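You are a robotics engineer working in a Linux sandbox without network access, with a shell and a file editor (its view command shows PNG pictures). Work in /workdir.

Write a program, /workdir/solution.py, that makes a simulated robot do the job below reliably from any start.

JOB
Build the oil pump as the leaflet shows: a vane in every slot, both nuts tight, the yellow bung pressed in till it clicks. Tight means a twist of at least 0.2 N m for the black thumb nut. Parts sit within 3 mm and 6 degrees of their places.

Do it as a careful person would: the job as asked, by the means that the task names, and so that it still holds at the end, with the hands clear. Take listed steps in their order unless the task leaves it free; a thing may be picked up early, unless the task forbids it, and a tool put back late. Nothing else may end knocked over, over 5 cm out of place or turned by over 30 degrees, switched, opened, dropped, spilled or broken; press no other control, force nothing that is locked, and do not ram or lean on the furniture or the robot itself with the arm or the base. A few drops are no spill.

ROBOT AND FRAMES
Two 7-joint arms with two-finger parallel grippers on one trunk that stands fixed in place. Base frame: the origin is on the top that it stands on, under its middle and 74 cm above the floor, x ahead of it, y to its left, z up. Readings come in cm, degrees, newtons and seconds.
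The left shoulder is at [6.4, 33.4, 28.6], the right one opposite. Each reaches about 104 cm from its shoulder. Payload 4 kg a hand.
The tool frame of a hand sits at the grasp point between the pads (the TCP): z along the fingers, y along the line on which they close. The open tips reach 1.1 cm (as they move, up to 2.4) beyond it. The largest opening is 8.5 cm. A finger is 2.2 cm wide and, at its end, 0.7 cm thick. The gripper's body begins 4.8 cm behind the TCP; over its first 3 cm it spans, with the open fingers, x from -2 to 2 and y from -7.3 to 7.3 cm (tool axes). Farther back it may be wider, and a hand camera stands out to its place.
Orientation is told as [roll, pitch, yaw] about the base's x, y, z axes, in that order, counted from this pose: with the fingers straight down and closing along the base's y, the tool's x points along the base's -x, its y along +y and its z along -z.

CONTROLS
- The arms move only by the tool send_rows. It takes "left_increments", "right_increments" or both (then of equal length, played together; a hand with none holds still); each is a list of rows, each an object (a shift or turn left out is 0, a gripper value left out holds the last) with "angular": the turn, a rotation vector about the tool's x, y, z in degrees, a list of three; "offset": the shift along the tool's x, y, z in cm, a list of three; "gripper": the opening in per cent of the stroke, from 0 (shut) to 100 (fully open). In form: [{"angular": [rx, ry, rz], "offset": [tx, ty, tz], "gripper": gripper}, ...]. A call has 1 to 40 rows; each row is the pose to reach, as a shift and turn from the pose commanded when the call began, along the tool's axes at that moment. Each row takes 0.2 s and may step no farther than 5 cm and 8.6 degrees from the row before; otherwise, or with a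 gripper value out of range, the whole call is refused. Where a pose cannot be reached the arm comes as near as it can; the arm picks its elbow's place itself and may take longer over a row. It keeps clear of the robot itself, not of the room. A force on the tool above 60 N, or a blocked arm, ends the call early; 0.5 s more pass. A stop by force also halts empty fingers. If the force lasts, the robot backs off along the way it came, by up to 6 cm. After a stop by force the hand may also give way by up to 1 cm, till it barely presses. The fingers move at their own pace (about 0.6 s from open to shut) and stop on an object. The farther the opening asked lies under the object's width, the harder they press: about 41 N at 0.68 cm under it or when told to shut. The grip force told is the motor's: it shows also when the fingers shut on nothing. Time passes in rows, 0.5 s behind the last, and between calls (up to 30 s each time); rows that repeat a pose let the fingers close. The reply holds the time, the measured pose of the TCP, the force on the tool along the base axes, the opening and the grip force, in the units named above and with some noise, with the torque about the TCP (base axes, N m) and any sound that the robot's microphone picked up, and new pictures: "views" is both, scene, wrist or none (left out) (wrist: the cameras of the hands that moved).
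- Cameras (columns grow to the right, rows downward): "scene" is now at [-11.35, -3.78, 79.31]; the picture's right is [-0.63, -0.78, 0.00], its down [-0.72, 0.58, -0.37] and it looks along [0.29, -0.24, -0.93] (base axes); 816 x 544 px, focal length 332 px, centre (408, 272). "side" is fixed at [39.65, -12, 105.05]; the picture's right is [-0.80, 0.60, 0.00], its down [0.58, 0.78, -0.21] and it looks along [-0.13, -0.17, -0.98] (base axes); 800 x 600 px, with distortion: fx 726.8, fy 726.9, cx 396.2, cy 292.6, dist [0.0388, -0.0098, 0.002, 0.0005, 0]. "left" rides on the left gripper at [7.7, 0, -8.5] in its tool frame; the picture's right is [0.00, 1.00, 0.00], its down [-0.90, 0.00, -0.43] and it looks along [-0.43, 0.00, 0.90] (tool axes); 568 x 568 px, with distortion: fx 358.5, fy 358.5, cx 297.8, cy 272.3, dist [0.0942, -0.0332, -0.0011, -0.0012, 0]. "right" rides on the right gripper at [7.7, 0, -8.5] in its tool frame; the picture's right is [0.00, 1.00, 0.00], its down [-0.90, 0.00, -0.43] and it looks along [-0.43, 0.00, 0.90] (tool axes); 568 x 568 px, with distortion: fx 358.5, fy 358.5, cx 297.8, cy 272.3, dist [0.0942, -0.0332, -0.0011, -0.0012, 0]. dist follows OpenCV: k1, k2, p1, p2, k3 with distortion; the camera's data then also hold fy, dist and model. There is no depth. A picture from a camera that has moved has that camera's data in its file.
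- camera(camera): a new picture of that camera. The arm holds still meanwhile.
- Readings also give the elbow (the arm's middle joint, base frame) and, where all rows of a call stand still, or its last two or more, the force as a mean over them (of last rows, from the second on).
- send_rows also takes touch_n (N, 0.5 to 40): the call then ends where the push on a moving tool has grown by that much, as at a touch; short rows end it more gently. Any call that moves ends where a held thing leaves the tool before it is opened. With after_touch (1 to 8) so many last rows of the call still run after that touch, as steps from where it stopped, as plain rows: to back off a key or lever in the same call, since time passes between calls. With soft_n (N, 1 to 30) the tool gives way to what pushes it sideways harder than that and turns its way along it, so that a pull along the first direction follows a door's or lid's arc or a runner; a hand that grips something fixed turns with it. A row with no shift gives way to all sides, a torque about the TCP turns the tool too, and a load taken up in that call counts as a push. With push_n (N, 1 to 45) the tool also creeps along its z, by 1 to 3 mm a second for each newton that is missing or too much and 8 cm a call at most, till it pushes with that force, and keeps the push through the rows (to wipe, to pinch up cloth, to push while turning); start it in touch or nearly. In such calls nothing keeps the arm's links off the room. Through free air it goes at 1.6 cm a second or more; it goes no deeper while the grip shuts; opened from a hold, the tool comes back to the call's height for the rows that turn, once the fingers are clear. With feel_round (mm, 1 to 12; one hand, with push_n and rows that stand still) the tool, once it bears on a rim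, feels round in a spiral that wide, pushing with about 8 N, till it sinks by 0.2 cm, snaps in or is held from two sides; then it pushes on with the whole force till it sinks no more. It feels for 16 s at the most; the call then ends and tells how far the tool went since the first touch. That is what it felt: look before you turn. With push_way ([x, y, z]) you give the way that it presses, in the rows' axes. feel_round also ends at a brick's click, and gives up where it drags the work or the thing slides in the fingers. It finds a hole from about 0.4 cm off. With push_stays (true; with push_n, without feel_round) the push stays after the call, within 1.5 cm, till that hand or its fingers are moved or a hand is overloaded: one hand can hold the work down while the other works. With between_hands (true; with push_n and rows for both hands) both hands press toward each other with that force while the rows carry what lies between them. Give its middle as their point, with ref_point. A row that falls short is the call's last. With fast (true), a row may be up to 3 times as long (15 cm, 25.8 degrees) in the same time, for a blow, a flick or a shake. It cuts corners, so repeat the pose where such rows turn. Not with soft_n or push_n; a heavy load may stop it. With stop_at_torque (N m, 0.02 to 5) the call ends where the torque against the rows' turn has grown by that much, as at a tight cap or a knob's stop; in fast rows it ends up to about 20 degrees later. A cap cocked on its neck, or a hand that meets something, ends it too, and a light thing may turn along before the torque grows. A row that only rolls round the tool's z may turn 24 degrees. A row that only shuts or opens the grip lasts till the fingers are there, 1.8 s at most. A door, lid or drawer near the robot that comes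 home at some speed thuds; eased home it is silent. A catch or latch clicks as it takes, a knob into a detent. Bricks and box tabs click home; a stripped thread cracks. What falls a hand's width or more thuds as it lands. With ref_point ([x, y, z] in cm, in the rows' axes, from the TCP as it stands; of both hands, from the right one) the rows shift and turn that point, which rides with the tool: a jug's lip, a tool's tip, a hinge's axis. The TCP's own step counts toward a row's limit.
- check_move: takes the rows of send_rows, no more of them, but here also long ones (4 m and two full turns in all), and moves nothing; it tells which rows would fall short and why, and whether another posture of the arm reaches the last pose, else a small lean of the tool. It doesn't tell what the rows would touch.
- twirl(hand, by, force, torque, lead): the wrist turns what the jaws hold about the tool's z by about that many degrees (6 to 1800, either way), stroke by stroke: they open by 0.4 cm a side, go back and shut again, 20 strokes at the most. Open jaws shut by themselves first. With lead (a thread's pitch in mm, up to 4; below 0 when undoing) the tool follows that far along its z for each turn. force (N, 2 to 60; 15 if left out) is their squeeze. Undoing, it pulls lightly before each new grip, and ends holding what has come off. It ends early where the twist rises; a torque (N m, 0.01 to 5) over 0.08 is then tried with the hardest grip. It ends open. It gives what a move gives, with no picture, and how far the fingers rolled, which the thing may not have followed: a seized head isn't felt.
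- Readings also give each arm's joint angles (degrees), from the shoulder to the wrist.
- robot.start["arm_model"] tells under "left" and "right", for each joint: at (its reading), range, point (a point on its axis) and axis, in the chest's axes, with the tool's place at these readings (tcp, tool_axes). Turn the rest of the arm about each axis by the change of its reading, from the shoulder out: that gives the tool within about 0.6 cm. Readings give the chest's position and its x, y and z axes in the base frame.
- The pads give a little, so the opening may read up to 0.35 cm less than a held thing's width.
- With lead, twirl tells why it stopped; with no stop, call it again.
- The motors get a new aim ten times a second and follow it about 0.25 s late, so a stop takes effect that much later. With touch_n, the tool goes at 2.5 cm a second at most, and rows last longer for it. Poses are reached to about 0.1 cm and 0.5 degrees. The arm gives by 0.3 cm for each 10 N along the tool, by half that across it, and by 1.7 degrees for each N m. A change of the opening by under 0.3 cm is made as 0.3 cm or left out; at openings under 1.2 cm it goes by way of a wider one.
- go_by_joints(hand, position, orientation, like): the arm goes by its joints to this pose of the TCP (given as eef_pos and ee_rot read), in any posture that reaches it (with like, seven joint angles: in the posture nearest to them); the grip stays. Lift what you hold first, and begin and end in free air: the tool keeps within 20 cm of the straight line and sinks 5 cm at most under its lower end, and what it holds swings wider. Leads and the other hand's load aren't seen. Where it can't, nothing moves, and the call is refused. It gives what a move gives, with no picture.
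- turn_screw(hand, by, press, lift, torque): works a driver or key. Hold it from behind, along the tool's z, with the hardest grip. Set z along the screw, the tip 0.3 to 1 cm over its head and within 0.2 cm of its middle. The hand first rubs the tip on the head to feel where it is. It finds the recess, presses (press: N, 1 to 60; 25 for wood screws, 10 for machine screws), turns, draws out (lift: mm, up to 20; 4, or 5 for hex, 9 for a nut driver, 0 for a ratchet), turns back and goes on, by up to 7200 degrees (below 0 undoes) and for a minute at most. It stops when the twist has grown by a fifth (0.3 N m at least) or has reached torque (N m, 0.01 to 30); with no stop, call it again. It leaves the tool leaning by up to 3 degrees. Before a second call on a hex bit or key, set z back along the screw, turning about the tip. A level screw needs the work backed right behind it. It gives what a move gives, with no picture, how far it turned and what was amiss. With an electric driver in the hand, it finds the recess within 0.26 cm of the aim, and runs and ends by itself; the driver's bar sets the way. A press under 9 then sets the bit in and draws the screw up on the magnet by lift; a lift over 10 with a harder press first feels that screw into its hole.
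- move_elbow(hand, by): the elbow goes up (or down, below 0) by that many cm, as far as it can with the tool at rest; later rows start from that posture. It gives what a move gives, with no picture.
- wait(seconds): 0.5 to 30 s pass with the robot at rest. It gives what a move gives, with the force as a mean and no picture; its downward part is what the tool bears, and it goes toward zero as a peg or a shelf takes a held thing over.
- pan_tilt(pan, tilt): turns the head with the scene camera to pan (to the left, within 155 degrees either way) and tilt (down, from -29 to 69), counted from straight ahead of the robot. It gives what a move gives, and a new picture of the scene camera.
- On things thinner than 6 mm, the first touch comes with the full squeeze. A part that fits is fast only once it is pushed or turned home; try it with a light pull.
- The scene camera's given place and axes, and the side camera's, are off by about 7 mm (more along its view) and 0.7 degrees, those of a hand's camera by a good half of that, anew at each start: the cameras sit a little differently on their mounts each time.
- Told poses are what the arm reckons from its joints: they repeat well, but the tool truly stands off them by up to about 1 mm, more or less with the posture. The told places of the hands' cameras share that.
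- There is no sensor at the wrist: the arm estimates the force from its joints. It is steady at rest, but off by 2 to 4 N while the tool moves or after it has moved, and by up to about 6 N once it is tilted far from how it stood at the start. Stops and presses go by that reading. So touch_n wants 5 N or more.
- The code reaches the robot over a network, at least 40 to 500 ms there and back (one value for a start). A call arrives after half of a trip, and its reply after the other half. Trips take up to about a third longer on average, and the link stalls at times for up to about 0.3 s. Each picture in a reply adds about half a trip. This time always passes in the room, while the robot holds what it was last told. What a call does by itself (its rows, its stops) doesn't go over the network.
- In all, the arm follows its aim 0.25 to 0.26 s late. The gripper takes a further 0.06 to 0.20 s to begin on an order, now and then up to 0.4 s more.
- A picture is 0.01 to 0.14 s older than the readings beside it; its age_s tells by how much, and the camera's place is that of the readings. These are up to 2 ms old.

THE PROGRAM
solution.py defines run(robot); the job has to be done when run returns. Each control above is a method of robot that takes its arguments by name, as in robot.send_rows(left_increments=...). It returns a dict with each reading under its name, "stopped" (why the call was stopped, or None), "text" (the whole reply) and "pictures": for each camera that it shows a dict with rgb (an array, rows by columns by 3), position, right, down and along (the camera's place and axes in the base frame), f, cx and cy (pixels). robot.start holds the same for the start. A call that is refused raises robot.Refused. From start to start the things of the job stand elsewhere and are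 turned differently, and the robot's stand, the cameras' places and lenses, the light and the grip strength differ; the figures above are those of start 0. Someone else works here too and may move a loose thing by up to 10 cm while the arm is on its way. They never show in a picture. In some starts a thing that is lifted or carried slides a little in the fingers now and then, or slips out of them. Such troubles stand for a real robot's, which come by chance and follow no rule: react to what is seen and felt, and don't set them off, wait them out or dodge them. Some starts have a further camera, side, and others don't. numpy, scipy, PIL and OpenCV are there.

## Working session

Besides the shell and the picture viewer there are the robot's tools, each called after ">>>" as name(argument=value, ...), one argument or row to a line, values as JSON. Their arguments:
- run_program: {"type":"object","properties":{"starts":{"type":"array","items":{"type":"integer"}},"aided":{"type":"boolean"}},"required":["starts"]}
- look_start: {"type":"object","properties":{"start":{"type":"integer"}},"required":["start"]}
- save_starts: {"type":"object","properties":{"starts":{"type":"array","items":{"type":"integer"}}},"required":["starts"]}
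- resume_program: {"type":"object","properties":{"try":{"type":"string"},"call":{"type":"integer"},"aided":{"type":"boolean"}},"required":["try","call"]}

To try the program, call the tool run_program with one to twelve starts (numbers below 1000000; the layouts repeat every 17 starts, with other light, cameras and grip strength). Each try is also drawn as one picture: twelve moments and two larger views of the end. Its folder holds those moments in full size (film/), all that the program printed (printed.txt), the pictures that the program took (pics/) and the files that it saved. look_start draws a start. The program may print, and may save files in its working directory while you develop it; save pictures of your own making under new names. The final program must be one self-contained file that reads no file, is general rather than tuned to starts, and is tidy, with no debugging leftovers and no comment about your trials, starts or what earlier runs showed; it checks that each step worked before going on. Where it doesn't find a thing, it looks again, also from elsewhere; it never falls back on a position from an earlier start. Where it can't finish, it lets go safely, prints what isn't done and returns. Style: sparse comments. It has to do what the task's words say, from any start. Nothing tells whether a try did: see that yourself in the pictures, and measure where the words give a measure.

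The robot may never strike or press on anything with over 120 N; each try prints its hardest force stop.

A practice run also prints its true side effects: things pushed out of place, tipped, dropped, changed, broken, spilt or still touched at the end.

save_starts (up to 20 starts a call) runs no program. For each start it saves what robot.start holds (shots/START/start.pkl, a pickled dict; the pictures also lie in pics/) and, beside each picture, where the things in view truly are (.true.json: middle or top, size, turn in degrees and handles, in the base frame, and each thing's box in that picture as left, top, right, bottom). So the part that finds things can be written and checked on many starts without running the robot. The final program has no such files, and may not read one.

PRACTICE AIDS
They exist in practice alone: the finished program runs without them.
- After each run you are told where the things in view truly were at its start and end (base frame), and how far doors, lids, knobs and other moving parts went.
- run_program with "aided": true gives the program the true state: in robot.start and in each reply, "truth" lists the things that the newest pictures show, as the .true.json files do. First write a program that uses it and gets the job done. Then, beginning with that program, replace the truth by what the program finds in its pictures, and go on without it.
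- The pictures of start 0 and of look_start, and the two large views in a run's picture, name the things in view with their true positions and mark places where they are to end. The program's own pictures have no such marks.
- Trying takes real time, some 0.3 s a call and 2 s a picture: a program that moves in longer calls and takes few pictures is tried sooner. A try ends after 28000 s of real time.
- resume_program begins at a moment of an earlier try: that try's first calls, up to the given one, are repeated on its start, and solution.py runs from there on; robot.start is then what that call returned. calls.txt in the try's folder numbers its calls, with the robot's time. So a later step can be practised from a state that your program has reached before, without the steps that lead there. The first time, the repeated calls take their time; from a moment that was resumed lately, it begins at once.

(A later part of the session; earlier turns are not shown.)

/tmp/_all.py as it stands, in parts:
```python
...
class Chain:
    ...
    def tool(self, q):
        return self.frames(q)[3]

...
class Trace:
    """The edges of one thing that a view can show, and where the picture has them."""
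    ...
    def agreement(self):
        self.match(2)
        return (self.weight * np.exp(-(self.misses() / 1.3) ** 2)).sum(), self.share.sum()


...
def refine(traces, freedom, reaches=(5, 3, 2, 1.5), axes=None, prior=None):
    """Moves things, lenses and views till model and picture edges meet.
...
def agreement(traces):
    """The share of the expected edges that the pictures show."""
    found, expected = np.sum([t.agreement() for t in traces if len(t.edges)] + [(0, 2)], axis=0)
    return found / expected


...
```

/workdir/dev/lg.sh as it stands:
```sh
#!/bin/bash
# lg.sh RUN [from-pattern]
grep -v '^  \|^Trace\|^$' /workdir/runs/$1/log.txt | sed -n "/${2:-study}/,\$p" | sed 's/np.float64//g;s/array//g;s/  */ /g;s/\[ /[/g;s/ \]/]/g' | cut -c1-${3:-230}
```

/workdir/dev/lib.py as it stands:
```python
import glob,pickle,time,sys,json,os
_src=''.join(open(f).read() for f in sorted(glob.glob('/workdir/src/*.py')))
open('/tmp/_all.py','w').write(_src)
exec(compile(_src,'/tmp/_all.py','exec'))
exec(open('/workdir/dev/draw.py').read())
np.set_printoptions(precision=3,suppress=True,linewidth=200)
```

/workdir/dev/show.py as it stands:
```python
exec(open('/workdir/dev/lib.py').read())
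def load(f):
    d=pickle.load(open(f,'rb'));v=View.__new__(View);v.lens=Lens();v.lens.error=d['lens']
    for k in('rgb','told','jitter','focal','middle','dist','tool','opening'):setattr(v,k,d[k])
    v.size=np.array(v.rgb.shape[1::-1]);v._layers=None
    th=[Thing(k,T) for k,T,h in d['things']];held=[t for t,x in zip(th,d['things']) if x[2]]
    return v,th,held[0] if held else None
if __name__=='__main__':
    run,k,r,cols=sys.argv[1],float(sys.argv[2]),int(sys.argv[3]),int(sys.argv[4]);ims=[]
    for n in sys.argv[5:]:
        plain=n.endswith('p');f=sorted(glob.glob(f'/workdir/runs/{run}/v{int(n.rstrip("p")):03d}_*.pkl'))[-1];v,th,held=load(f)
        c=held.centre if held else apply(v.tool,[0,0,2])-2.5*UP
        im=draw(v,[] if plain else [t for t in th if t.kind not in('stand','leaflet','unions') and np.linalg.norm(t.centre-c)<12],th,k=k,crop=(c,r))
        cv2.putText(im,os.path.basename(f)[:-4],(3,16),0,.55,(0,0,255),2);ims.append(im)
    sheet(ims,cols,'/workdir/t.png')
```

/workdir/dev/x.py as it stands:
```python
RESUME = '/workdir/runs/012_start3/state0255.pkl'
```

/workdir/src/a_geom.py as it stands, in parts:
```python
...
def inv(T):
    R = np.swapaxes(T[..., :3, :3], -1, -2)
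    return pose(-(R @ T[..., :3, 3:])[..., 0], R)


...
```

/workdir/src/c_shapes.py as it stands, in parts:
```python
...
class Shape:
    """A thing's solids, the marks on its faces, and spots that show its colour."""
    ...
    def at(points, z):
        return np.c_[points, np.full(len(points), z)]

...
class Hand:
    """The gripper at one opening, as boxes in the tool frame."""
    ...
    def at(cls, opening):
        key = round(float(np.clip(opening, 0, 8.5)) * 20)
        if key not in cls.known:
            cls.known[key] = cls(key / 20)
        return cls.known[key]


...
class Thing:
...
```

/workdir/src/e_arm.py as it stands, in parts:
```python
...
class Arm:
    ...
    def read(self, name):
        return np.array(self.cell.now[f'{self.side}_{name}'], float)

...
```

```bash
cd /workdir; dev/lg.sh 017_start3 . 260 | grep -v 'register\|settle'
```

```text
[255 626] == checkpoint 255 nut
[255 626] plan nut final cost 2.8 lean -5 drop 0.00 open 3.98 cpu 0
[258 640] confirm 44 nut True 0.74 [-0.11 0.06 -0.02 0.02 -0.03 -0.]
[263 649] held nut 2.58 33.0 [-0.01 0. -0.02 0. 0.13 0.]
[267 656] hold 45 0.37 [0.02 -0. -0.03 0.2 0.89 -0.03] lens 0.05
[269 659] lower 0.22 [-4.1 1.4 6.6]
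[274 669] strokes 150.0 0 [-60.47 9.05 0. 134.35 0. 36.61 -39.53]
[277 678] sight 46 nut 0.79 [-0.01 -0.01 0.02 0.14 0.02 0.] z 8.2
[280 682] sight 47 nut 0.68 [0. 0. -0.03 0.15 0.08 -0.] z 8.18
[288 715] sight 48 nut 0.69 [-0.01 0.01 -0.13 0.04 -0. 0.] z 8.04
[296 747] sight 49 nut 0.65 [-0. 0.01 -0.16 0.01 -0.02 0.] z 7.88
[304 780] sight 50 nut 0.66 [-0. -0.01 -0.14 -0.03 -0.04 0.] z 7.74
[312 813] sight 51 nut 0.67 [-0. 0.01 -0.15 0.03 -0.08 0.] z 7.59
[320 846] sight 52 nut 0.7 [0.01 -0.01 -0.07 0.01 -0.03 0.] z 7.52
[328 878] sight 53 nut 0.73 [0.01 0.01 0.04 0.01 0.06 -0.] z 7.56
[329 881] tight 0.1
[329 881] == checkpoint 329 nut
[329 881] plan nut final cost 3.6 lean -15 drop 0.00 open 3.98 cpu 0
[333 890] confirm 54 nut True 0.75 [-0.22 -0.05 -0.02 -0.02 -0.03 -0.]
[338 900] held nut 2.58 32.6 [0.01 0. 0.05 0. 0.14 0.]
[342 908] hold 55 0.3 [0.08 -0. -0.11 0.08 1.42 -0.02] lens 0.05
[344 912] lower 0.24 [-5.8 1.8 6.9]
[349 921] strokes 150.0 -25 [-76.95 14.13 0. 135.62 -21.74 51.15 -26.2]
[352 928] sight 56 nut 0.75 [0.02 -0. 0.02 0.07 0.05 -0.] z 8.2
[355 931] sight 57 nut 0.65 [-0. 0.01 0.02 0.12 0.13 -0.] z 8.22
[363 965] sight 58 nut 0.63 [0. 0. -0.15 0.09 0.11 -0.] z 8.07
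[371 998] sight 59 nut 0.59 [-0. -0. -0.16 0.22 0.08 0.] z 7.91
[379 1032] sight 60 nut 0.61 [0. -0. -0.16 -0.01 0.03 -0.] z 7.75
[387 1065] sight 61 nut 0.55 [0.01 0.01 -0.15 -0.05 0.02 -0.] z 7.6
[395 1099] sight 62 nut 0.56 [-0. 0. -0.02 -0.05 0.03 -0.] z 7.58
[403 1133] sight 63 nut 0.56 [-0. -0.01 -0. 0.04 0.01 0.] z 7.57
[404 1136] tight 0.1
[404 1136] == checkpoint 404 bung
[404 1136] plan bung final cost 5.1 lean 40 drop 0.00 open 3.40 cpu 0
[407 1148] confirm 64 bung True 0.74 [-0.11 0.12 -0.03 -0. -0. 0.]
[412 1157] held bung 2.01 33.0 [0.01 0. -0.04 0. 0.2 0.]
[416 1165] hold 65 0.65 [0.02 -0. 0.05 0.18 -0.11 0.15] lens 0.05
[418 1169] lower 0.3 [-6.2 -1.7 8.9]
[422 1174] sight 66 bung 0.76 [-0.1 0.03 0.39 -0.03 -0.11 0.] z 7.79
[427 1184] call send_rows stopped: stopped in row 11 (left hand): the force on the tool changed by as much as [] F [-0.8 0.6 2.7] M [-0.1 -0.19 0.06]
[430 1191] press (False, (0.07453496645027613))
[431 1191] sight 68 bung 0.69 [0.06 0. 0.06 0.01 0.04 0.] z 7.84
[431 1191] end cpu 11
```

```bash
cd /workdir; python3 dev/show.py 017_start3 2.5 165 3 64 65 66 68p 55 55p; tail -8 runs/017_start3/calls.txt
```

```text
418 1177.4 s camera
419 1179.1 s send_rows
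420 1180.5 s send_rows
421 1183.5 s send_rows
422 1187.3 s send_rows
423 1189.1 s send_rows
424 1190.7 s send_rows
425 1191.0 s camera
```

View /workdir/t.png

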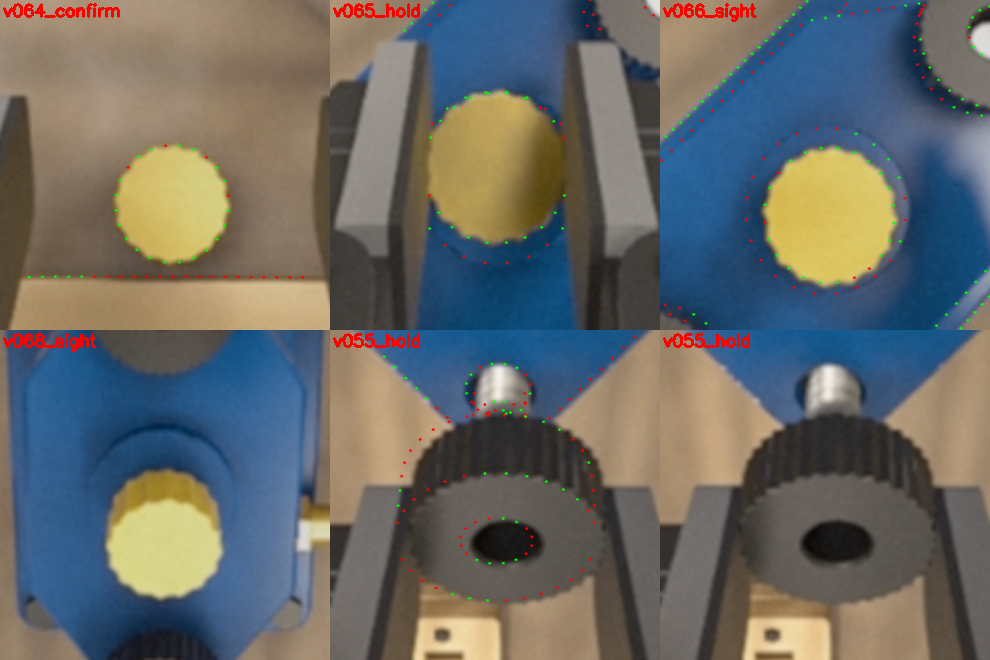

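```bash
cd /workdir; cat > dev/t10.py <<'E'
exec(open('/workdir/dev/show.py').read().split("if __name__")[0])
for f in sys.argv[1:]:
    v,th,held=load(f)
    out=[]
    for s in(0,1):
        p=Thing('pads',v.tool,Shape([Hand.at(v.opening).pads.solids[s]]))
        refine([Trace(v,p,[held])],{p:(.03,.3,.03,.01,.01,.01)},(5,3,2,1.5),v.tool[:3,:3])
        out+=[(inv(v.tool)@p.T)[1,3],agreement([Trace(v,p,[held])])]
    print(f[5:-9],held.kind,v.opening,'lens %.2f'%v.lens.error[0],np.array(out).round(2),'mid %.3f'%((out[0]+out[2])/2),'hold y %.2f'%(inv(v.tool)@held.T)[1,3], 'ytilt %.2f'%v.tool[2,1])
E
python3 dev/t10.py runs/01[0127]_start3/v*hold.pkl runs/010_start14/v*hold.pkl
```

```text
010_start3/v012 plate 5.36 lens 0.05 [-0.02  0.44  0.    0.42] mid -0.009 hold y 0.00 ytilt -0.00
010_start3/v015 rotor 4.03 lens 0.05 [-0.04  0.45  0.04  0.32] mid -0.001 hold y -0.02 ytilt 0.00
010_start3/v018 ring 5.36 lens 0.07 [0.   0.43 0.01 0.39] mid 0.006 hold y -0.00 ytilt -0.00
010_start3/v021 vane 0.53 lens 0.07 [ 0.03  0.55 -0.05  0.23] mid -0.009 hold y 0.00 ytilt -0.00
010_start3/v024 vane 0.49 lens 0.07 [-0.02  0.51  0.06  0.49] mid 0.019 hold y 0.00 ytilt -0.00
010_start3/v027 vane 0.49 lens 0.07 [ 0.11  0.58 -0.03  0.22] mid 0.041 hold y -0.00 ytilt 0.00
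011_start3/v030 vane 0.53 lens 0.07 [-0.01  0.47  0.    0.06] mid -0.004 hold y -0.00 ytilt 0.00
011_start3/v033 vane 0.49 lens 0.07 [0.03 0.5  0.11 0.49] mid 0.071 hold y 0.00 ytilt 0.00
011_start3/v036 vane 0.49 lens 0.07 [0.03 0.58 0.12 0.55] mid 0.078 hold y -0.00 ytilt 0.00
011_start3/v039 plate 5.36 lens 0.05 [ 0.01  0.35 -0.02  0.35] mid -0.006 hold y 0.00 ytilt -0.00
011_start3/v042 cover 5.36 lens 0.05 [0.01 0.42 0.03 0.37] mid 0.023 hold y 0.01 ytilt 0.00
012_start3/v042 cover 5.36 lens 0.05 [0.   0.47 0.03 0.43] mid 0.018 hold y 0.00 ytilt 0.00
012_start3/v045 nut 2.58 lens 0.05 [0.09 0.37 0.   0.2 ] mid 0.046 hold y 0.06 ytilt 0.00
017_start3/v045 nut 2.58 lens 0.05 [0.08 0.38 0.   0.21] mid 0.039 hold y -0.00 ytilt 0.00
017_start3/v055 nut 2.58 lens 0.05 [0.1  0.45 0.04 0.23] mid 0.070 hold y -0.00 ytilt -0.00
017_start3/v065 bung 2.01 lens 0.05 [-0.06  0.53  0.08  0.49] mid 0.007 hold y -0.00 ytilt 0.00
010_start14/v012 plate 5.38 lens -0.12 [0.01 0.31 0.01 0.26] mid 0.008 hold y -0.00 ytilt -0.00
010_start14/v015 rotor 4.03 lens -0.12 [0.02 0.38 0.03 0.27] mid 0.025 hold y -0.00 ytilt -0.00
010_start14/v018 ring 5.38 lens -0.15 [ 0.02  0.37 -0.01  0.3 ] mid 0.006 hold y 0.00 ytilt -0.00
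010_start14/v022 vane 0.48 lens -0.15 [-0.03  0.62  0.03  0.54] mid 0.001 hold y -0.00 ytilt -0.00
010_start14/v026 vane 0.48 lens -0.15 [-0.04  0.58  0.01  0.57] mid -0.018 hold y -0.00 ytilt 0.00
010_start14/v030 vane 0.51 lens -0.15 [-0.05  0.54  0.01  0.48] mid -0.021 hold y 0.00 ytilt 0.00
```

```bash
cd /workdir && ls && wc -l src/*.py dev/*.py dev/*.sh && cat dev/rs.sh dev/mk.sh dev/lg.sh
```

```text
dev
pics
runs
shots
solution.py
src
start0
summ.py
t.png
t1.png
t2.png
t3.png
   122 src/a_geom.py
    70 src/b_kin.py
   271 src/c_shapes.py
   253 src/d_vision.py
   282 src/e_arm.py
   153 src/f_find.py
   271 src/g_plan.py
   183 src/h_bench.py
   299 src/i_job.py
    40 dev/ba0.py
    41 dev/base0.py
    20 dev/draw.py
    22 dev/fake.py
    23 dev/k0.py
     6 dev/lib.py
    14 dev/mont.py
    13 dev/ortho0.py
    15 dev/show.py
    32 dev/survey0.py
     9 dev/t10.py
     7 dev/t4.py
    41 dev/t5.py
    19 dev/t6.py
    38 dev/t7.py
    23 dev/t8.py
     8 dev/t9.py
   126 dev/tail.py
     1 dev/x.py
    32 dev/x1.py
    44 dev/x2.py
    27 dev/x3.py
    37 dev/xb.py
     3 dev/lg.sh
     9 dev/mk.sh
     7 dev/rs.sh
  2561 total
#!/bin/bash
# rs.sh RUN STATE [extra]: builds a resuming solution and tells the call number
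cd /workdir
t=$(grep "checkpoint $2 " runs/$1/log.txt | sed 's/^\[[0-9]* \([0-9.]*\)\].*/\1/')
echo "RESUME = '/workdir/runs/$1/state$(printf %04d $2).pkl'" > dev/x.py
dev/mk.sh dev/tail.py dev/x.py $3
awk -v t=$t '{d=$2-t; if(d<0)d=-d; if(d<0.6)print}' runs/$1/calls.txt
#!/bin/bash
# builds solution.py from src plus optional extra files
cd /workdir
python3 - "$@" <<'PY'
import sys,glob
parts=[open(f).read().strip('\n') for f in sorted(glob.glob('src/*.py'))+sys.argv[1:]]
open('solution.py','w').write('\n\n\n'.join(parts)+'\n')
PY
python3 -c "import ast;ast.parse(open('solution.py').read())" && wc -l solution.py
#!/bin/bash
# lg.sh RUN [from-pattern]
grep -v '^  \|^Trace\|^$' /workdir/runs/$1/log.txt | sed -n "/${2:-study}/,\$p" | sed 's/np.float64//g;s/array//g;s/  */ /g;s/\[ /[/g;s/ \]/]/g' | cut -c1-${3:-230}
```

```bash
cd /workdir && cat src/i_job.py
```

```text
TOUCH = 12.
PLATE, ROTOR = 0.6, 2.4
NUT_START, NUT_SEAT, BOSS_TOP, BUNG_SEAT = 8.18, 7.62, 8.1, 7.1
ORDER = ['plate', 'rotor', 'ring', *['vane'] * 6, 'plate', 'cover', 'nut', 'nut', 'bung']


class Job(Bench):
    def seat(self, z, top, fall, floor, across=0., spin=0., sweep=0., on=None, give=0.3):
        """A seat at a height over the body's foot, where things stand up to the height top."""
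        base = self.body.T if on is None else flat(*on.T[:2, 3], self.cell.level, yaw_of(on.T))
        T = base @ flat(0, 0, z, spin) @ flat(across, 0)
        return Seat(T, max(STUD_TOP, top) + 1.3 - z, top - z, fall, floor + self.cell.level, sweep, on, give)

    def seats(self, kind):
        """The free seats for the next part."""
        done = {t.kind: t for t in self.fitted}
        low, high = DECK + PLATE, DECK + PLATE + ROTOR
        if kind == 'plate':
            z = high if done else DECK
            return [self.seat(z, STUD_TOP, 1.6 - 0.6 * bool(done), z)]
        if kind == 'rotor':
            return [self.seat(low, SHAFT_TOP, 1.2, low)]
        if kind == 'ring':
            return [self.seat(low, STUD_TOP, 1.6, low)]
        if kind == 'cover':
            return [self.seat(high + PLATE, STUD_TOP, 0.8, high + PLATE)]
        if kind == 'bung':
            return [self.seat(BUNG_SEAT + 0.3, BOSS_TOP, 0, BOSS_TOP + 0.2, on=done['cover'], give=0.5)]
        if kind == 'vane':
            seats = [self.seat(low, high, 1.6, high, SLOT, a, on=done['rotor']) for a in range(0, 360, 60)]
        else:
            seats = [self.seat(NUT_START - 0.15, STUD_TOP, 0, BOSS_TOP, STUD, a, 80, give=0.45) for a in (0, 180)]
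        return [s for s in seats if all(np.linalg.norm((t.T - s.T)[:2, 3]) > 0.7 for t in self.fitted if t.kind == kind)]

    def plan(self, part, seats):
        """A carry to one of the seats or, where no grip suits both ends, to a place on the way."""
        way = self.planner.carry(part, seats)
        if way:
            return way
        kind, level = part.kind, self.cell.level
        upright = pose([0, 0, level])
        same = pose(R=about(2, -heading(part.T[:3, np.argmin(abs(part.T[2, :3]))]))) @ pose(R=part.T[:3, :3])
        for spot in self.free_spots(part):
            for rest in [upright] + [resting(kind, same[:3, :3], level)] * int(tilt_of(part.T) > 30):
                period = (PERIOD.get(kind, 180) or 1) if rest is upright else 360
                stops = [Seat(flat(*spot[:2], 0, yaw) @ rest, LIFT, 0, 0.25, level) for yaw in range(0, period, 30)]
                while stops and (way := self.planner.carry(part, stops, tries=400)):
                    if self.planner.carry(part, seats, way.put.part, 400):
                        return way
                    stops.remove(way.put.seat)
        raise Trouble(f'no way to grip the {kind}')

    def fetch(self, part, seats):
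        """Takes the part; gives the way to its seat."""
        arm = self.arm
        for _ in range(4):
            way = self.plan(part, seats)
            wide = max([w for w in (6.5, 5., 3.5) if arm.hand_room(way.hover, w) > 0.8] + [way.opening])
            if arm.opening > wide + 0.5 and arm.hand_room(way.hover, arm.opening) < 1.2 or arm.opening < wide - 0.5:
                arm.fingers(wide)
            arm.travel(way.q)
            before = part.T
            if not self.confirm(part, arm.look()):
                raise Lost(part, "isn't where it was")
            change = part.T @ inv(before)
            if gap(part.T, before)[0] < 0.5 and gap(part.T, before)[1] < 4:
                break
        tool, path = change @ way.tool, change @ way.path
        arm.move(path[0], opening=way.opening)
        arm.fingers(way.opening)
        stopped = arm.play(np.vstack([arm.line(path[2], 0.45), between(path[2], tool, np.arange(1, 5) / 4)]), touch_n=TOUCH)
        if stopped:
            arm.move(path[0])
            self.planner.shunned.append(way.tool)
            raise Trouble(f'the fingers met something beside the {part.kind}')
        arm.fingers(0)
        if not -0.5 < arm.opening - way.width < 0.25 or arm.opening < 0.12:
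            arm.fingers(way.opening)
            arm.move(path[0])
            raise Trouble(f'the fingers missed the {part.kind}')
        arm.held, arm.width, arm.hold = part, way.width, self.squared(inv(arm.T) @ change @ way.part, way.grip)
        arm.play(np.vstack([arm.line(path[2], 0.35), path[1::-1]]))
        return way

    @staticmethod
    def squared(hold, grip):
        """The pads centre a part and turn it flat against themselves."""
        ideal = inv(grip)
        angle = turn_of(hold[:3, :3] @ ideal[:3, :3].T)[1]
        return pose(hold[:3, 3] * (1, 0, 1), about(1, angle) @ ideal[:3, :3])

    def measure_hold(self, view):
        """Measures how the part lies between the pads; a wide one shows where their middle is."""
        arm, part, others = self.arm, self.arm.held, self.others()
        axes = view.tool[:3, :3]
        wide = part.kind in ('plate', 'ring')
        roll = 0.4 if wide or part.kind == 'cover' else 1
        freedom = (0.1, 0.002, 0.1, 0.05, 0.4, 0.05) if part.kind == 'vane' else (0.25, 0.1 if wide else 0.01, 0.25, roll, 3, roll)
        refine([Trace(view, part, others)], {part: freedom}, (4, 2.5, 1.5), axes)
        part.score = agreement([Trace(view, part, others)])
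        arm.hold = inv(view.tool) @ part.T
        if wide and part.score > 0.5:
            aside = np.clip(apply(arm.hold, part.shape.centre)[1], -0.15, 0.15)
            arm.lens.error[0] -= aside
            arm.hold[1, 3] -= aside
            part.T = view.tool @ arm.hold

    def lower(self, goal, way):
        """Slides the held part down onto its seat; tells how far above the planned depth it stopped."""
        arm, seat = self.arm, way.seat
        tool = goal @ inv(arm.hold)
        arm.settle(shifted(tool, (seat.entry + 0.25) * UP))
        heights = [*np.arange(seat.entry + 0.15, seat.entry - 0.6, -0.1), *np.arange(seat.entry - 0.7, way.drop, -0.2)]
        heights = [h for h in heights if h > way.drop + 0.02] + [way.drop]
        arm.play(pose(np.outer(heights, UP)) @ tool, touch_n=TOUCH)
        return arm.T[2, 3] - tool[2, 3] - way.drop

    def release(self, way):
        arm = self.arm
        part, arm.held = arm.held, None
        arm.fingers(slack_opening(arm.width))
        up = way.hover[2, 3] - arm.T[2, 3]
        arm.play([shifted(arm.goal, h * UP) for h in (0.3, 0.7, *np.linspace(1.3, max(up, 1.5), int(up) + 1))])
        return part

    def bring(self, way):
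        """Carries the held part over its seat and lowers it."""
        arm, seat = self.arm, way.seat
        arm.travel(way.q)
        if not seat.entry:
            self.measure_hold(arm.look())
            self.lower(way.part, way)
            return
        for _ in range(4):
            arm.move(shifted(way.part @ inv(arm.hold), (seat.entry + 0.7) * UP), 1.)
            view = arm.look()
            self.measure_hold(view)
            arm.register(view, [self.body] + self.fitted, self.others())
            if seat.on:
                before = seat.on.T
                fit_on_bench([view], seat.on, self.others(), (2.5, 1.5), (0.05, 0.05, 0.005, 0.01, 0.01, 3))
                way.part = seat.on.T @ inv(before) @ way.part
            if self.lower(way.part, way) < seat.give:
                return
        raise Trouble(f"the {arm.held.kind} doesn't slide into place")

    def fit(self, kind):
        """Brings a part of this kind to a free seat; gives the way, with the part still in the hand."""
        seats = self.seats(kind)
        part = (self.loose(kind) or [None])[0] or self.search(kind)
        for _ in range(4):
            way = self.fetch(part, seats).put
            self.bring(way)
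            if way.seat in seats:
                return way
            self.release(way).T = way.part
        raise Trouble(f'the {kind} could not be brought into a good grip')

    def sight(self, part):
        """Looks at a part on the pump from where the hand is; tells how far above its place it sits."""
        arm, place = self.arm, part.T
        view = arm.look()
        arm.register(view, [self.body] + [t for t in self.fitted if t is not part], self.others())
        if part.kind == 'vane':
            there = self.slot_filled(part, view)
        else:
            heights = np.arange(-0.3, 1.01, 0.05)
            lock_on([Trace(view, part, self.others())], part, pose(np.outer(heights, UP)))
            spin = 2 if PERIOD.get(part.kind, 1) else 0.01
            part.score = fit_on_bench([view], part, self.others(), (2.5, 1.5), (0.06, 0.06, 0.3, 0.5, 0.5, spin))
            there = part.score > 0.3 and tinted(part.kind, colour([view], part, self.others()))
        if not there:
            raise Lost(part, "isn't on its seat")
        return part.T[2, 3] - place[2, 3]

    def slot_filled(self, vane, view):
        """An empty slot shows the bronze plate below."""
        top = apply(vane.T, [(x, 0, 2.45) for x in (-0.3, -0.15, 0, 0.15, 0.3)])
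        seen = shades([view], top, [self.body])
        return np.mean([tinted('vane', rgb) for rgb in seen] or [1]) > 0.7

    def press(self, part, point, force):
        """Presses on a point with the shut fingers; tells whether something clicked, and how far they sank."""
        arm = self.arm
        way = self.planner.poke(point, part)
        arm.travel(way.q)
        view = arm.look()
        arm.register(view, [self.body] + [t for t in self.fitted if t is not part], self.others())
        arm.fingers(0)
        arm.move(shifted(way.tool, 0.7 * UP), 1.)
        down = way.tool[:3, :3].T @ -UP
        arm.move(shifted(way.tool, -1. * UP), 0.1, touch_n=8.)
        heard = arm.heard()
        arm.play([arm.goal] * 14, push_n=force, push_way=down.tolist())
        heard += arm.heard()
        depth = way.tool[2, 3] - arm.T[2, 3]
        arm.move(shifted(arm.goal, LIFT * UP), 0.7)
        arm.fingers(5)
        return 'click' in heard, depth

    def stack(self, kind):
        way = self.fit(kind)
        part = self.release(way)
        part.T = way.part
        self.arm.fingers(max(self.arm.opening, 5))
        self.sight(part)
        self.fitted.append(part)

    def start_nut(self):
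        """Sets a nut on a stud and turns it till a light pull shows that the thread has it."""
        arm = self.arm
        way = self.fit('nut')
        pressed, axis = arm.goal, way.part[:3, 3]
        arm.play([swung(pressed, axis, -a) for a in np.linspace(0, way.seat.sweep, 14)[1:]])
        before = arm.T
        arm.move(shifted(arm.goal, (before[2, 3] - arm.goal[2, 3] + 0.3) * UP), 0.15)
        if arm.T[2, 3] - before[2, 3] > 0.17:
            arm.move(shifted(before, 1.5 * UP), 0.5)
            raise Trouble("the nut didn't take the thread")
        arm.move(before, 0.15)
        nut = self.release(way)
        nut.T = flat(*axis[:2], self.cell.level + NUT_START)
        return nut

    def tighten(self, nut):
        """Turns the nut in strokes till it sinks no more and the pads slip on it in their hardest grip."""
        arm, width = self.arm, FACES['nut'][0][1]
        seat = flat(*nut.T[:2, 3], self.cell.level + NUT_SEAT)
        way = self.planner.strokes(nut, shifted(seat, 0.1 * UP))
        arm.fingers(width + 1.4)
        arm.travel(way.q)
        self.sight(nut)
        tool = shifted(way.tool, (nut.T - seat)[:3, 3] * (1, 1, 0))
        if arm.move(tool, 0.5, touch_n=TOUCH):
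            self.planner.shunned.append(way.tool)
            raise Trouble('the fingers met something beside the nut')
        turns = [swung(tool, nut.T[:3, 3], -a) for a in np.linspace(0, way.sweep, int(way.sweep / 8) + 2)]
        heights = []
        for _ in range(10):
            arm.fingers(width + 1.4)
            self.sight(nut)
            heights.append(nut.T[2, 3] - seat[2, 3])
            if len(heights) > 2 and heights[-3] - heights[-1] < 0.16 > heights[-1] - 0.1:
                arm.move(shifted(tool, LIFT * UP), 0.7)
                return
            for _ in range(round(450 / way.sweep)):
                stopped = arm.play(turns, 0) or arm.play(turns[::-1], width + 0.8)
                if stopped:
                    raise Trouble(f'the hand was stopped at the nut: {stopped}')
        raise Trouble("the nut doesn't run down")

    def plug(self):
        way = self.fit('bung')
        bung = self.release(way)
        bung.T = way.part
        self.arm.fingers(5)
        self.sight(bung)
        clicked, _ = self.press(bung, apply(bung.T, [0, 0, 2]), 30.)
        self.sight(bung)
        self.fitted.append(bung)

    def survey(self):
        self.find_pump()
        self.take_stock()
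        self.study_pump()

    def add(self, kind):
        if kind == 'nut':
            nut = self.start_nut()
            self.tighten(nut)
            self.fitted.append(nut)
        elif kind == 'bung':
            self.plug()
        else:
            self.stack(kind)

    def recover(self, trouble):
        if not isinstance(trouble, Lost):
            raise trouble
        self.cell.things.remove(trouble.part)
        self.search(trouble.part.kind, trouble.part.centre)

    def assemble(self):
        failures = 0
        while len(self.fitted) < len(ORDER):
            try:
                self.add(ORDER[len(self.fitted)])
                failures = 0
            except Trouble as trouble:
                failures += 1
                if failures > 5:
                    raise
                self.recover(trouble)


def run(robot):
    job = Job(robot)
    job.survey()
    job.assemble()
```

```bash
cd /workdir && cat src/e_arm.py
```

```text
STROKE = 8.55
ROOMY = 3.
SWIVELS = np.arange(-90, 91, 10.)
HEAD_POST = [((0, 0, 0), (0, 0, 3), 6.3), ((4.2, 0, 9), (-9, 0, 9), 4.9), ((0, 0, 9), (-13, 0, 75), 3.6),
             ((-12, 0, 76), (-12, 0, 84), 12.)]


class Cell:
    """The robot, its latest readings, and what is known to stand on the bench."""

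    def __init__(self, robot):
        self.robot, self.now = robot, robot.start
        self.things, self.level = [], 0.
        self.arms = [Arm(self, side) for side in ('left', 'right')]

    def all(self, kind):
        return [t for t in self.things if t.kind == kind]


class Arm:
    def __init__(self, cell, side):
        self.cell, self.side, self.lens = cell, side, Lens()
        self.chain = Chain(cell.now['arm_model'][side], cell.now['chest position'])
        self.foot = self.chain.shoulder * (1, 1, 0)
        self.held, self.hold, self.width = None, None, 0.
        self.bias, self.aim = np.eye(4), self.reckoned
        self._posts = None

    @property
    def reckoned(self):
        R = Rotation.from_euler('xyz', self.read('ee_rot'), degrees=True).as_matrix()
        return pose(self.read('eef_pos'), R @ DOWN)

    @property
    def T(self):
        """The tool's pose, with what the last picture showed of the arm's own error."""
        return self.bias @ self.reckoned

    @property
    def goal(self):
        """The pose last commanded, from which rows count."""
        return self.bias @ self.aim

    @property
    def q(self):
        return self.read('joint angles')

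    @property
    def opening(self):
        return float(self.read('opening'))

    def read(self, name):
        return np.array(self.cell.now[f'{self.side}_{name}'], float)

    def heard(self):
        return self.cell.now['text'].lower()

    def column(self):
        return [(self.foot, self.foot + 20 * UP, 5.9), (self.foot + 22 * UP, self.foot + 29 * UP, 7.2)]

    def posts(self):
        """The rest of the robot as capsules, with the margin that the robot itself keeps."""
        if self._posts is None:
            other, = [arm for arm in self.cell.arms if arm is not self]
            joints = [T[:3, 3] for T in other.chain.frames(other.q)]
            links = [(a, b, r) for a, b, r in zip(joints, joints[1:], (8., 8., 11.))]
            self._posts = [(np.array(a, float), np.array(b, float), r) for a, b, r in HEAD_POST + other.column() + links]
        return self._posts

    def hand_room(self, T, opening, skip=(), enough=ROOMY):
        """How far the hand stays from the bench, the things and the robot."""
        hand = Hand.at(opening)
        cloud = apply(T, hand.cloud)
        least = min(enough, cloud[:, 2].min() - self.cell.level)
        middle = apply(T, [0, 0, -11])
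        for a, b, r in self.column() + self.posts():
            if least > 0 and line_distance(middle, a, b) < r + 15 + least:
                least = min(least, line_distance(cloud, a, b).min() - r)
        things = [t for t in self.cell.things if t not in skip and t is not self.held]
        if things and least > 0:
            back = inv(T)
            apart = box_distance(hand.poses, hand.half, apply(back, [t.centre for t in things]))
            for thing, distances in zip(things, apart.T):
                near = distances < thing.shape.radius + least
                if least > 0 and near.any():
                    least = thing.distance(cloud, least)
                    points = apply(back @ thing.T, thing.shape.cloud)
                    least = min(least, box_distance(hand.poses[near], hand.half[near], points).min())
        return least

    def link_room(self, q):
        """How far the links stay from tall things and the robot, for any number of postures."""
        shoulder, elbow, wrist, tool = self.chain.frames(q)
        s, e, w = (T[..., None, :3, 3] for T in (shoulder, elbow, wrist))
        share = np.linspace(0, 1, 7)[:, None]
        lower = np.concatenate([e + share * (w - e), w + 8 * tool[..., None, :3, 2]], -2)
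        points = np.concatenate([s + share[1:] * (e - s), lower], -2)
        room = [line_distance(points, a, b).min(-1) - r - 5.2 for a, b, r in self.posts()]
        room += [line_distance(lower, a, b).min(-1) - r - 4.6 for a, b, r in self.column()]
        room.append(points[..., 2].min(-1) - 14)
        hand = apply(tool, [(0, 0, -20), (0, 0, -12), (0, 0, -4), (6.5, -3, -15), (6.5, 3, -15), (7, 0, -10)])
        room.append((line_distance(hand, s, e) - (4.5, 4.5, 6, 2.5, 2.5, 2.5)).min(-1) - 6)
        for thing in self.cell.all('leaflet'):
            room.append(thing.shape.solids[0].distance(apply(inv(thing.T), points)).min(-1) - 6.5)
        return np.min(room, axis=0)

    def postures(self, poses, slack=3.):
        """Joint paths through these poses, one for each elbow place, and what each costs (inf if it won't do)."""
        q = self.chain.solve(np.asarray(poses)[..., None, :, :, :], SWIVELS[:, None])
        free = np.minimum(q - self.chain.low, self.chain.high - q).min(-2)
        steady = abs(np.diff(q, axis=-2)).max((-1, -2), initial=0) < 45
        with np.errstate(invalid='ignore'):
            fit = (free.min(-1) > slack) & steady & (q[..., 5].min(-1) > 12) & (q[..., 3].min(-1) > 15)
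        tight = np.maximum(1 - free / (15, 15, 15, 9, 15, 12, 20), 0) ** 2
        return q, np.where(fit, tight.sum(-1) * 3 + (SWIVELS / 70) ** 2, np.inf)

    def posture(self, poses, near=None):
        """The best joint path through these poses and its cost, or None."""
        q, cost = self.postures(poses)
        if near is not None:
            cost = cost + np.nan_to_num(abs(q[:, 0] - near).max(-1)) / 200
        for i in np.argsort(cost)[:np.isfinite(cost).sum()]:
            if self.link_room(q[i]).min() > 0.3:
                return q[i], cost[i]
        return None

    def room(self, q, enough=ROOMY):
        """How far hand and load stay from everything in this posture."""
        T = self.chain.tool(q)
        least = self.hand_room(T, self.opening, enough=enough)
        if self.held:
            load = Thing('load', T @ self.hold, self.held.shape)
            cloud = apply(load.T, load.shape.corners)
            least = min([least, cloud[:, 2].min() - self.cell.level]
                        + [line_distance(cloud, a, b).min() - r + 1 for a, b, r in self.column() + self.posts()]
                        + [load.clearance(t, enough) for t in self.cell.things if t is not self.held])
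        return least

    def clear(self, a, b, margins):
        """Whether the straight way between two postures is free; the margin grows away from its ends."""
        tools = self.chain.tool(np.linspace(a, b, 9))
        length = np.linalg.norm(np.diff(tools[:, :3, 3], axis=0), axis=1).sum() + abs(b - a).max() / 8
        share = np.linspace(0, 1, int(length / 1.5) + 3)[1:-1]
        path = a + share[:, None] * (b - a)
        need = np.minimum(np.minimum(margins[0] + 0.1 * length * share, margins[1] + 0.1 * length * (1 - share)), 2.2)
        if self.link_room(path).min() < min(0, *self.link_room(np.array([a, b]))):
            return False
        order = np.argsort(np.arange(len(share)) * 0.618 % 1)
        return all(self.room(path[i], need[i] + 0.01) >= need[i] for i in order)

    def route(self, goal):
        """Postures that lead to the goal through free air."""
        start = self.q
        ends = [min(0.6 * self.room(q), self.room(q)) - 0.05 for q in (start, goal)]
        if self.clear(start, goal, ends):
            return [goal]
        rng = np.random.default_rng(0)

        def stops(q):
            T = self.chain.tool(q)
            out = unit((T[:3, 3] - self.foot) * (1, 1, 0))
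            for up, away in sorted(itertools.product((3, 7, 12, 20, 30), (0, 5, 11, -8)), key=lambda p: p[0] + abs(p[1])):
                yield self.chain.solve(shifted(T, up * UP + away * out), q[2])
            for spread in np.linspace(8, 45, 60):
                yield q + rng.normal(0, spread, 7) + (goal + start - 2 * q) * rng.uniform(0, 0.5)

        reached = [[(start, ends[0])], [(goal, ends[1])]]
        for pair in zip(stops(start), stops(goal)):
            for side, q in enumerate(pair):
                if self.chain.slack(q) < 3 or self.link_room(q) < 0.5 or self.room(q) < 2.2:
                    continue
                root, margin = reached[side][0]
                if self.clear(root, q, (margin, 2)):
                    reached[side].append((q, 2))
                    for other, margin in reached[1 - side][:1] + reached[1 - side][1:][-3:]:
                        if self.clear(q, other, (2, margin)):
                            return [v for v in ((q, other), (other, q))[side] if v is not start and v is not goal] + [goal]
        raise Trouble('no free way for the arm')

    def call(self, control, aims=None, **arguments):
        """Runs a control that is to lead the tool through these poses."""
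        try:
            self.cell.now = getattr(self.cell.robot, control)(**arguments)
        except self.cell.robot.Refused as refusal:
            raise Refusal(f'the robot refused a move: {refusal}') from None
        for arm in self.cell.arms:
            if arm is not self:
                arm._posts = None
        if aims is None:
            self.aim = self.reckoned
        elif self.cell.now['stopped'] or gap(aims[-1], self.reckoned)[0] > 0.6:
            passed = np.vstack([between(a, b, np.arange(11) / 10) for a, b in zip([self.aim, *aims], aims)])
            nearest = passed[np.linalg.norm(passed - self.reckoned, axis=(1, 2)).argmin()]
            self.aim = nearest if gap(nearest, self.reckoned)[0] < 0.25 else self.reckoned
        else:
            self.aim = aims[-1]
        if self.held:
            self.held.T = self.T @ self.hold
            if self.opening < 0.6 * self.width - 0.1 or 'left the' in (self.cell.now['stopped'] or ''):
                part, self.held = self.held, None
                raise Lost(part, 'slipped out of the fingers')
        return self.cell.now['stopped']

    def travel(self, goal):
        self.bias = np.eye(4)
        for stop in self.route(goal):
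            start = self.q
            for legs in range(1, 9):
                path = self.chain.tool(np.linspace(start, stop, 8 * legs + 1))[:, :3, 3]
                pieces = [path[8 * i:8 * i + 9] for i in range(legs)]
                if all(line_distance(p, p[0], p[-1] + 1e-6).max() < 9 and p[:, 2].min() > min(p[0, 2], p[-1, 2]) - 3
                       for p in pieces):
                    break
            for q in np.linspace(start, stop, legs + 1)[1:]:
                self.leg(q)

    def leg(self, q, splits=2):
        """Goes straight to a posture; if the robot refuses that, in shorter legs, and lastly in rows."""
        T = self.chain.tool(q)
        angles = Rotation.from_matrix(T[:3, :3] @ DOWN).as_euler('xyz', degrees=True)
        try:
            stopped = self.call('go_by_joints', [T], hand=self.side, position=T[:3, 3].tolist(),
                                orientation=angles.tolist(), like=q.tolist())
        except Refusal:
            if splits:
                self.leg((self.q + q) / 2, splits - 1)
                return self.leg(q, splits - 1)
            stopped = self.play(self.chain.tool(np.linspace(self.q, q, int(abs(q - self.q).sum() / 4) + 2)[1:]))
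        if stopped or gap(self.T, T)[0] > 1.5:
            raise Trouble(f'the arm was stopped on its way: {stopped}')

    def play(self, poses, opening=None, **options):
        """Runs through the poses, one for each row; tells why it stopped early, if it did."""
        poses = np.asarray(poses)
        grips = [{} if w is None else {'gripper': float(np.clip(100 * w / STROKE, 0, 100))}
                 for w in np.broadcast_to(opening, len(poses))]
        for i in range(0, len(poses), 40):
            some = poses[i:i + 40]
            options[f'{self.side}_increments'] = [
                dict(offset=M[:3, 3].tolist(), angular=turn_of(M[:3, :3]).tolist(), **grip)
                for M, grip in zip(inv(self.goal) @ some, grips[i:])]
            stopped = self.call('send_rows', None if 'push_n' in options else inv(self.bias) @ some, **options)
            if stopped:
                return stopped
        return None

    def line(self, T, step):
        distance, angle = gap(self.goal, T)
        n = int(np.ceil(max(distance / step, angle / 6, 1)))
        return between(self.goal, T, np.arange(1, n + 1) / n)

    def move(self, T, step=1.5, **options):
        return self.play(self.line(T, step), **options)

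    def settle(self, T):
        """Goes to a pose in free air, and trims off any error beyond the joints' dead band."""
        for _ in range(3):
            self.move(T, 1.)
            distance, angle = gap(self.T, T)
            if distance < 0.075 and angle < 0.5:
                return
            self.aim = between(self.aim, self.reckoned, 0.7)
        if distance > 0.3:
            raise Trouble('the arm falls short of its aim')

    def fingers(self, opening):
        self.play([self.goal], opening)

    def look(self):
        picture = self.cell.robot.camera(camera=self.side)['pictures'][self.side]
        view = View(picture, self.lens, self.T, self.opening)
        view.told = self.bias @ view.told
        return view

    def register(self, view, things, others):
        """Corrects the arm's pose by where a view shows things whose places are known."""
        before = view.T
        refine([Trace(view, t, others) for t in things], {view: (0.08, 0.08, 0.08, 0.12, 0.12, 0.12)}, (4, 2.5, 1.5))
        change = view.T @ inv(before)
        self.bias, view.tool = change @ self.bias, change @ view.tool
        if self.held:
            self.held.T = self.T @ self.hold
```

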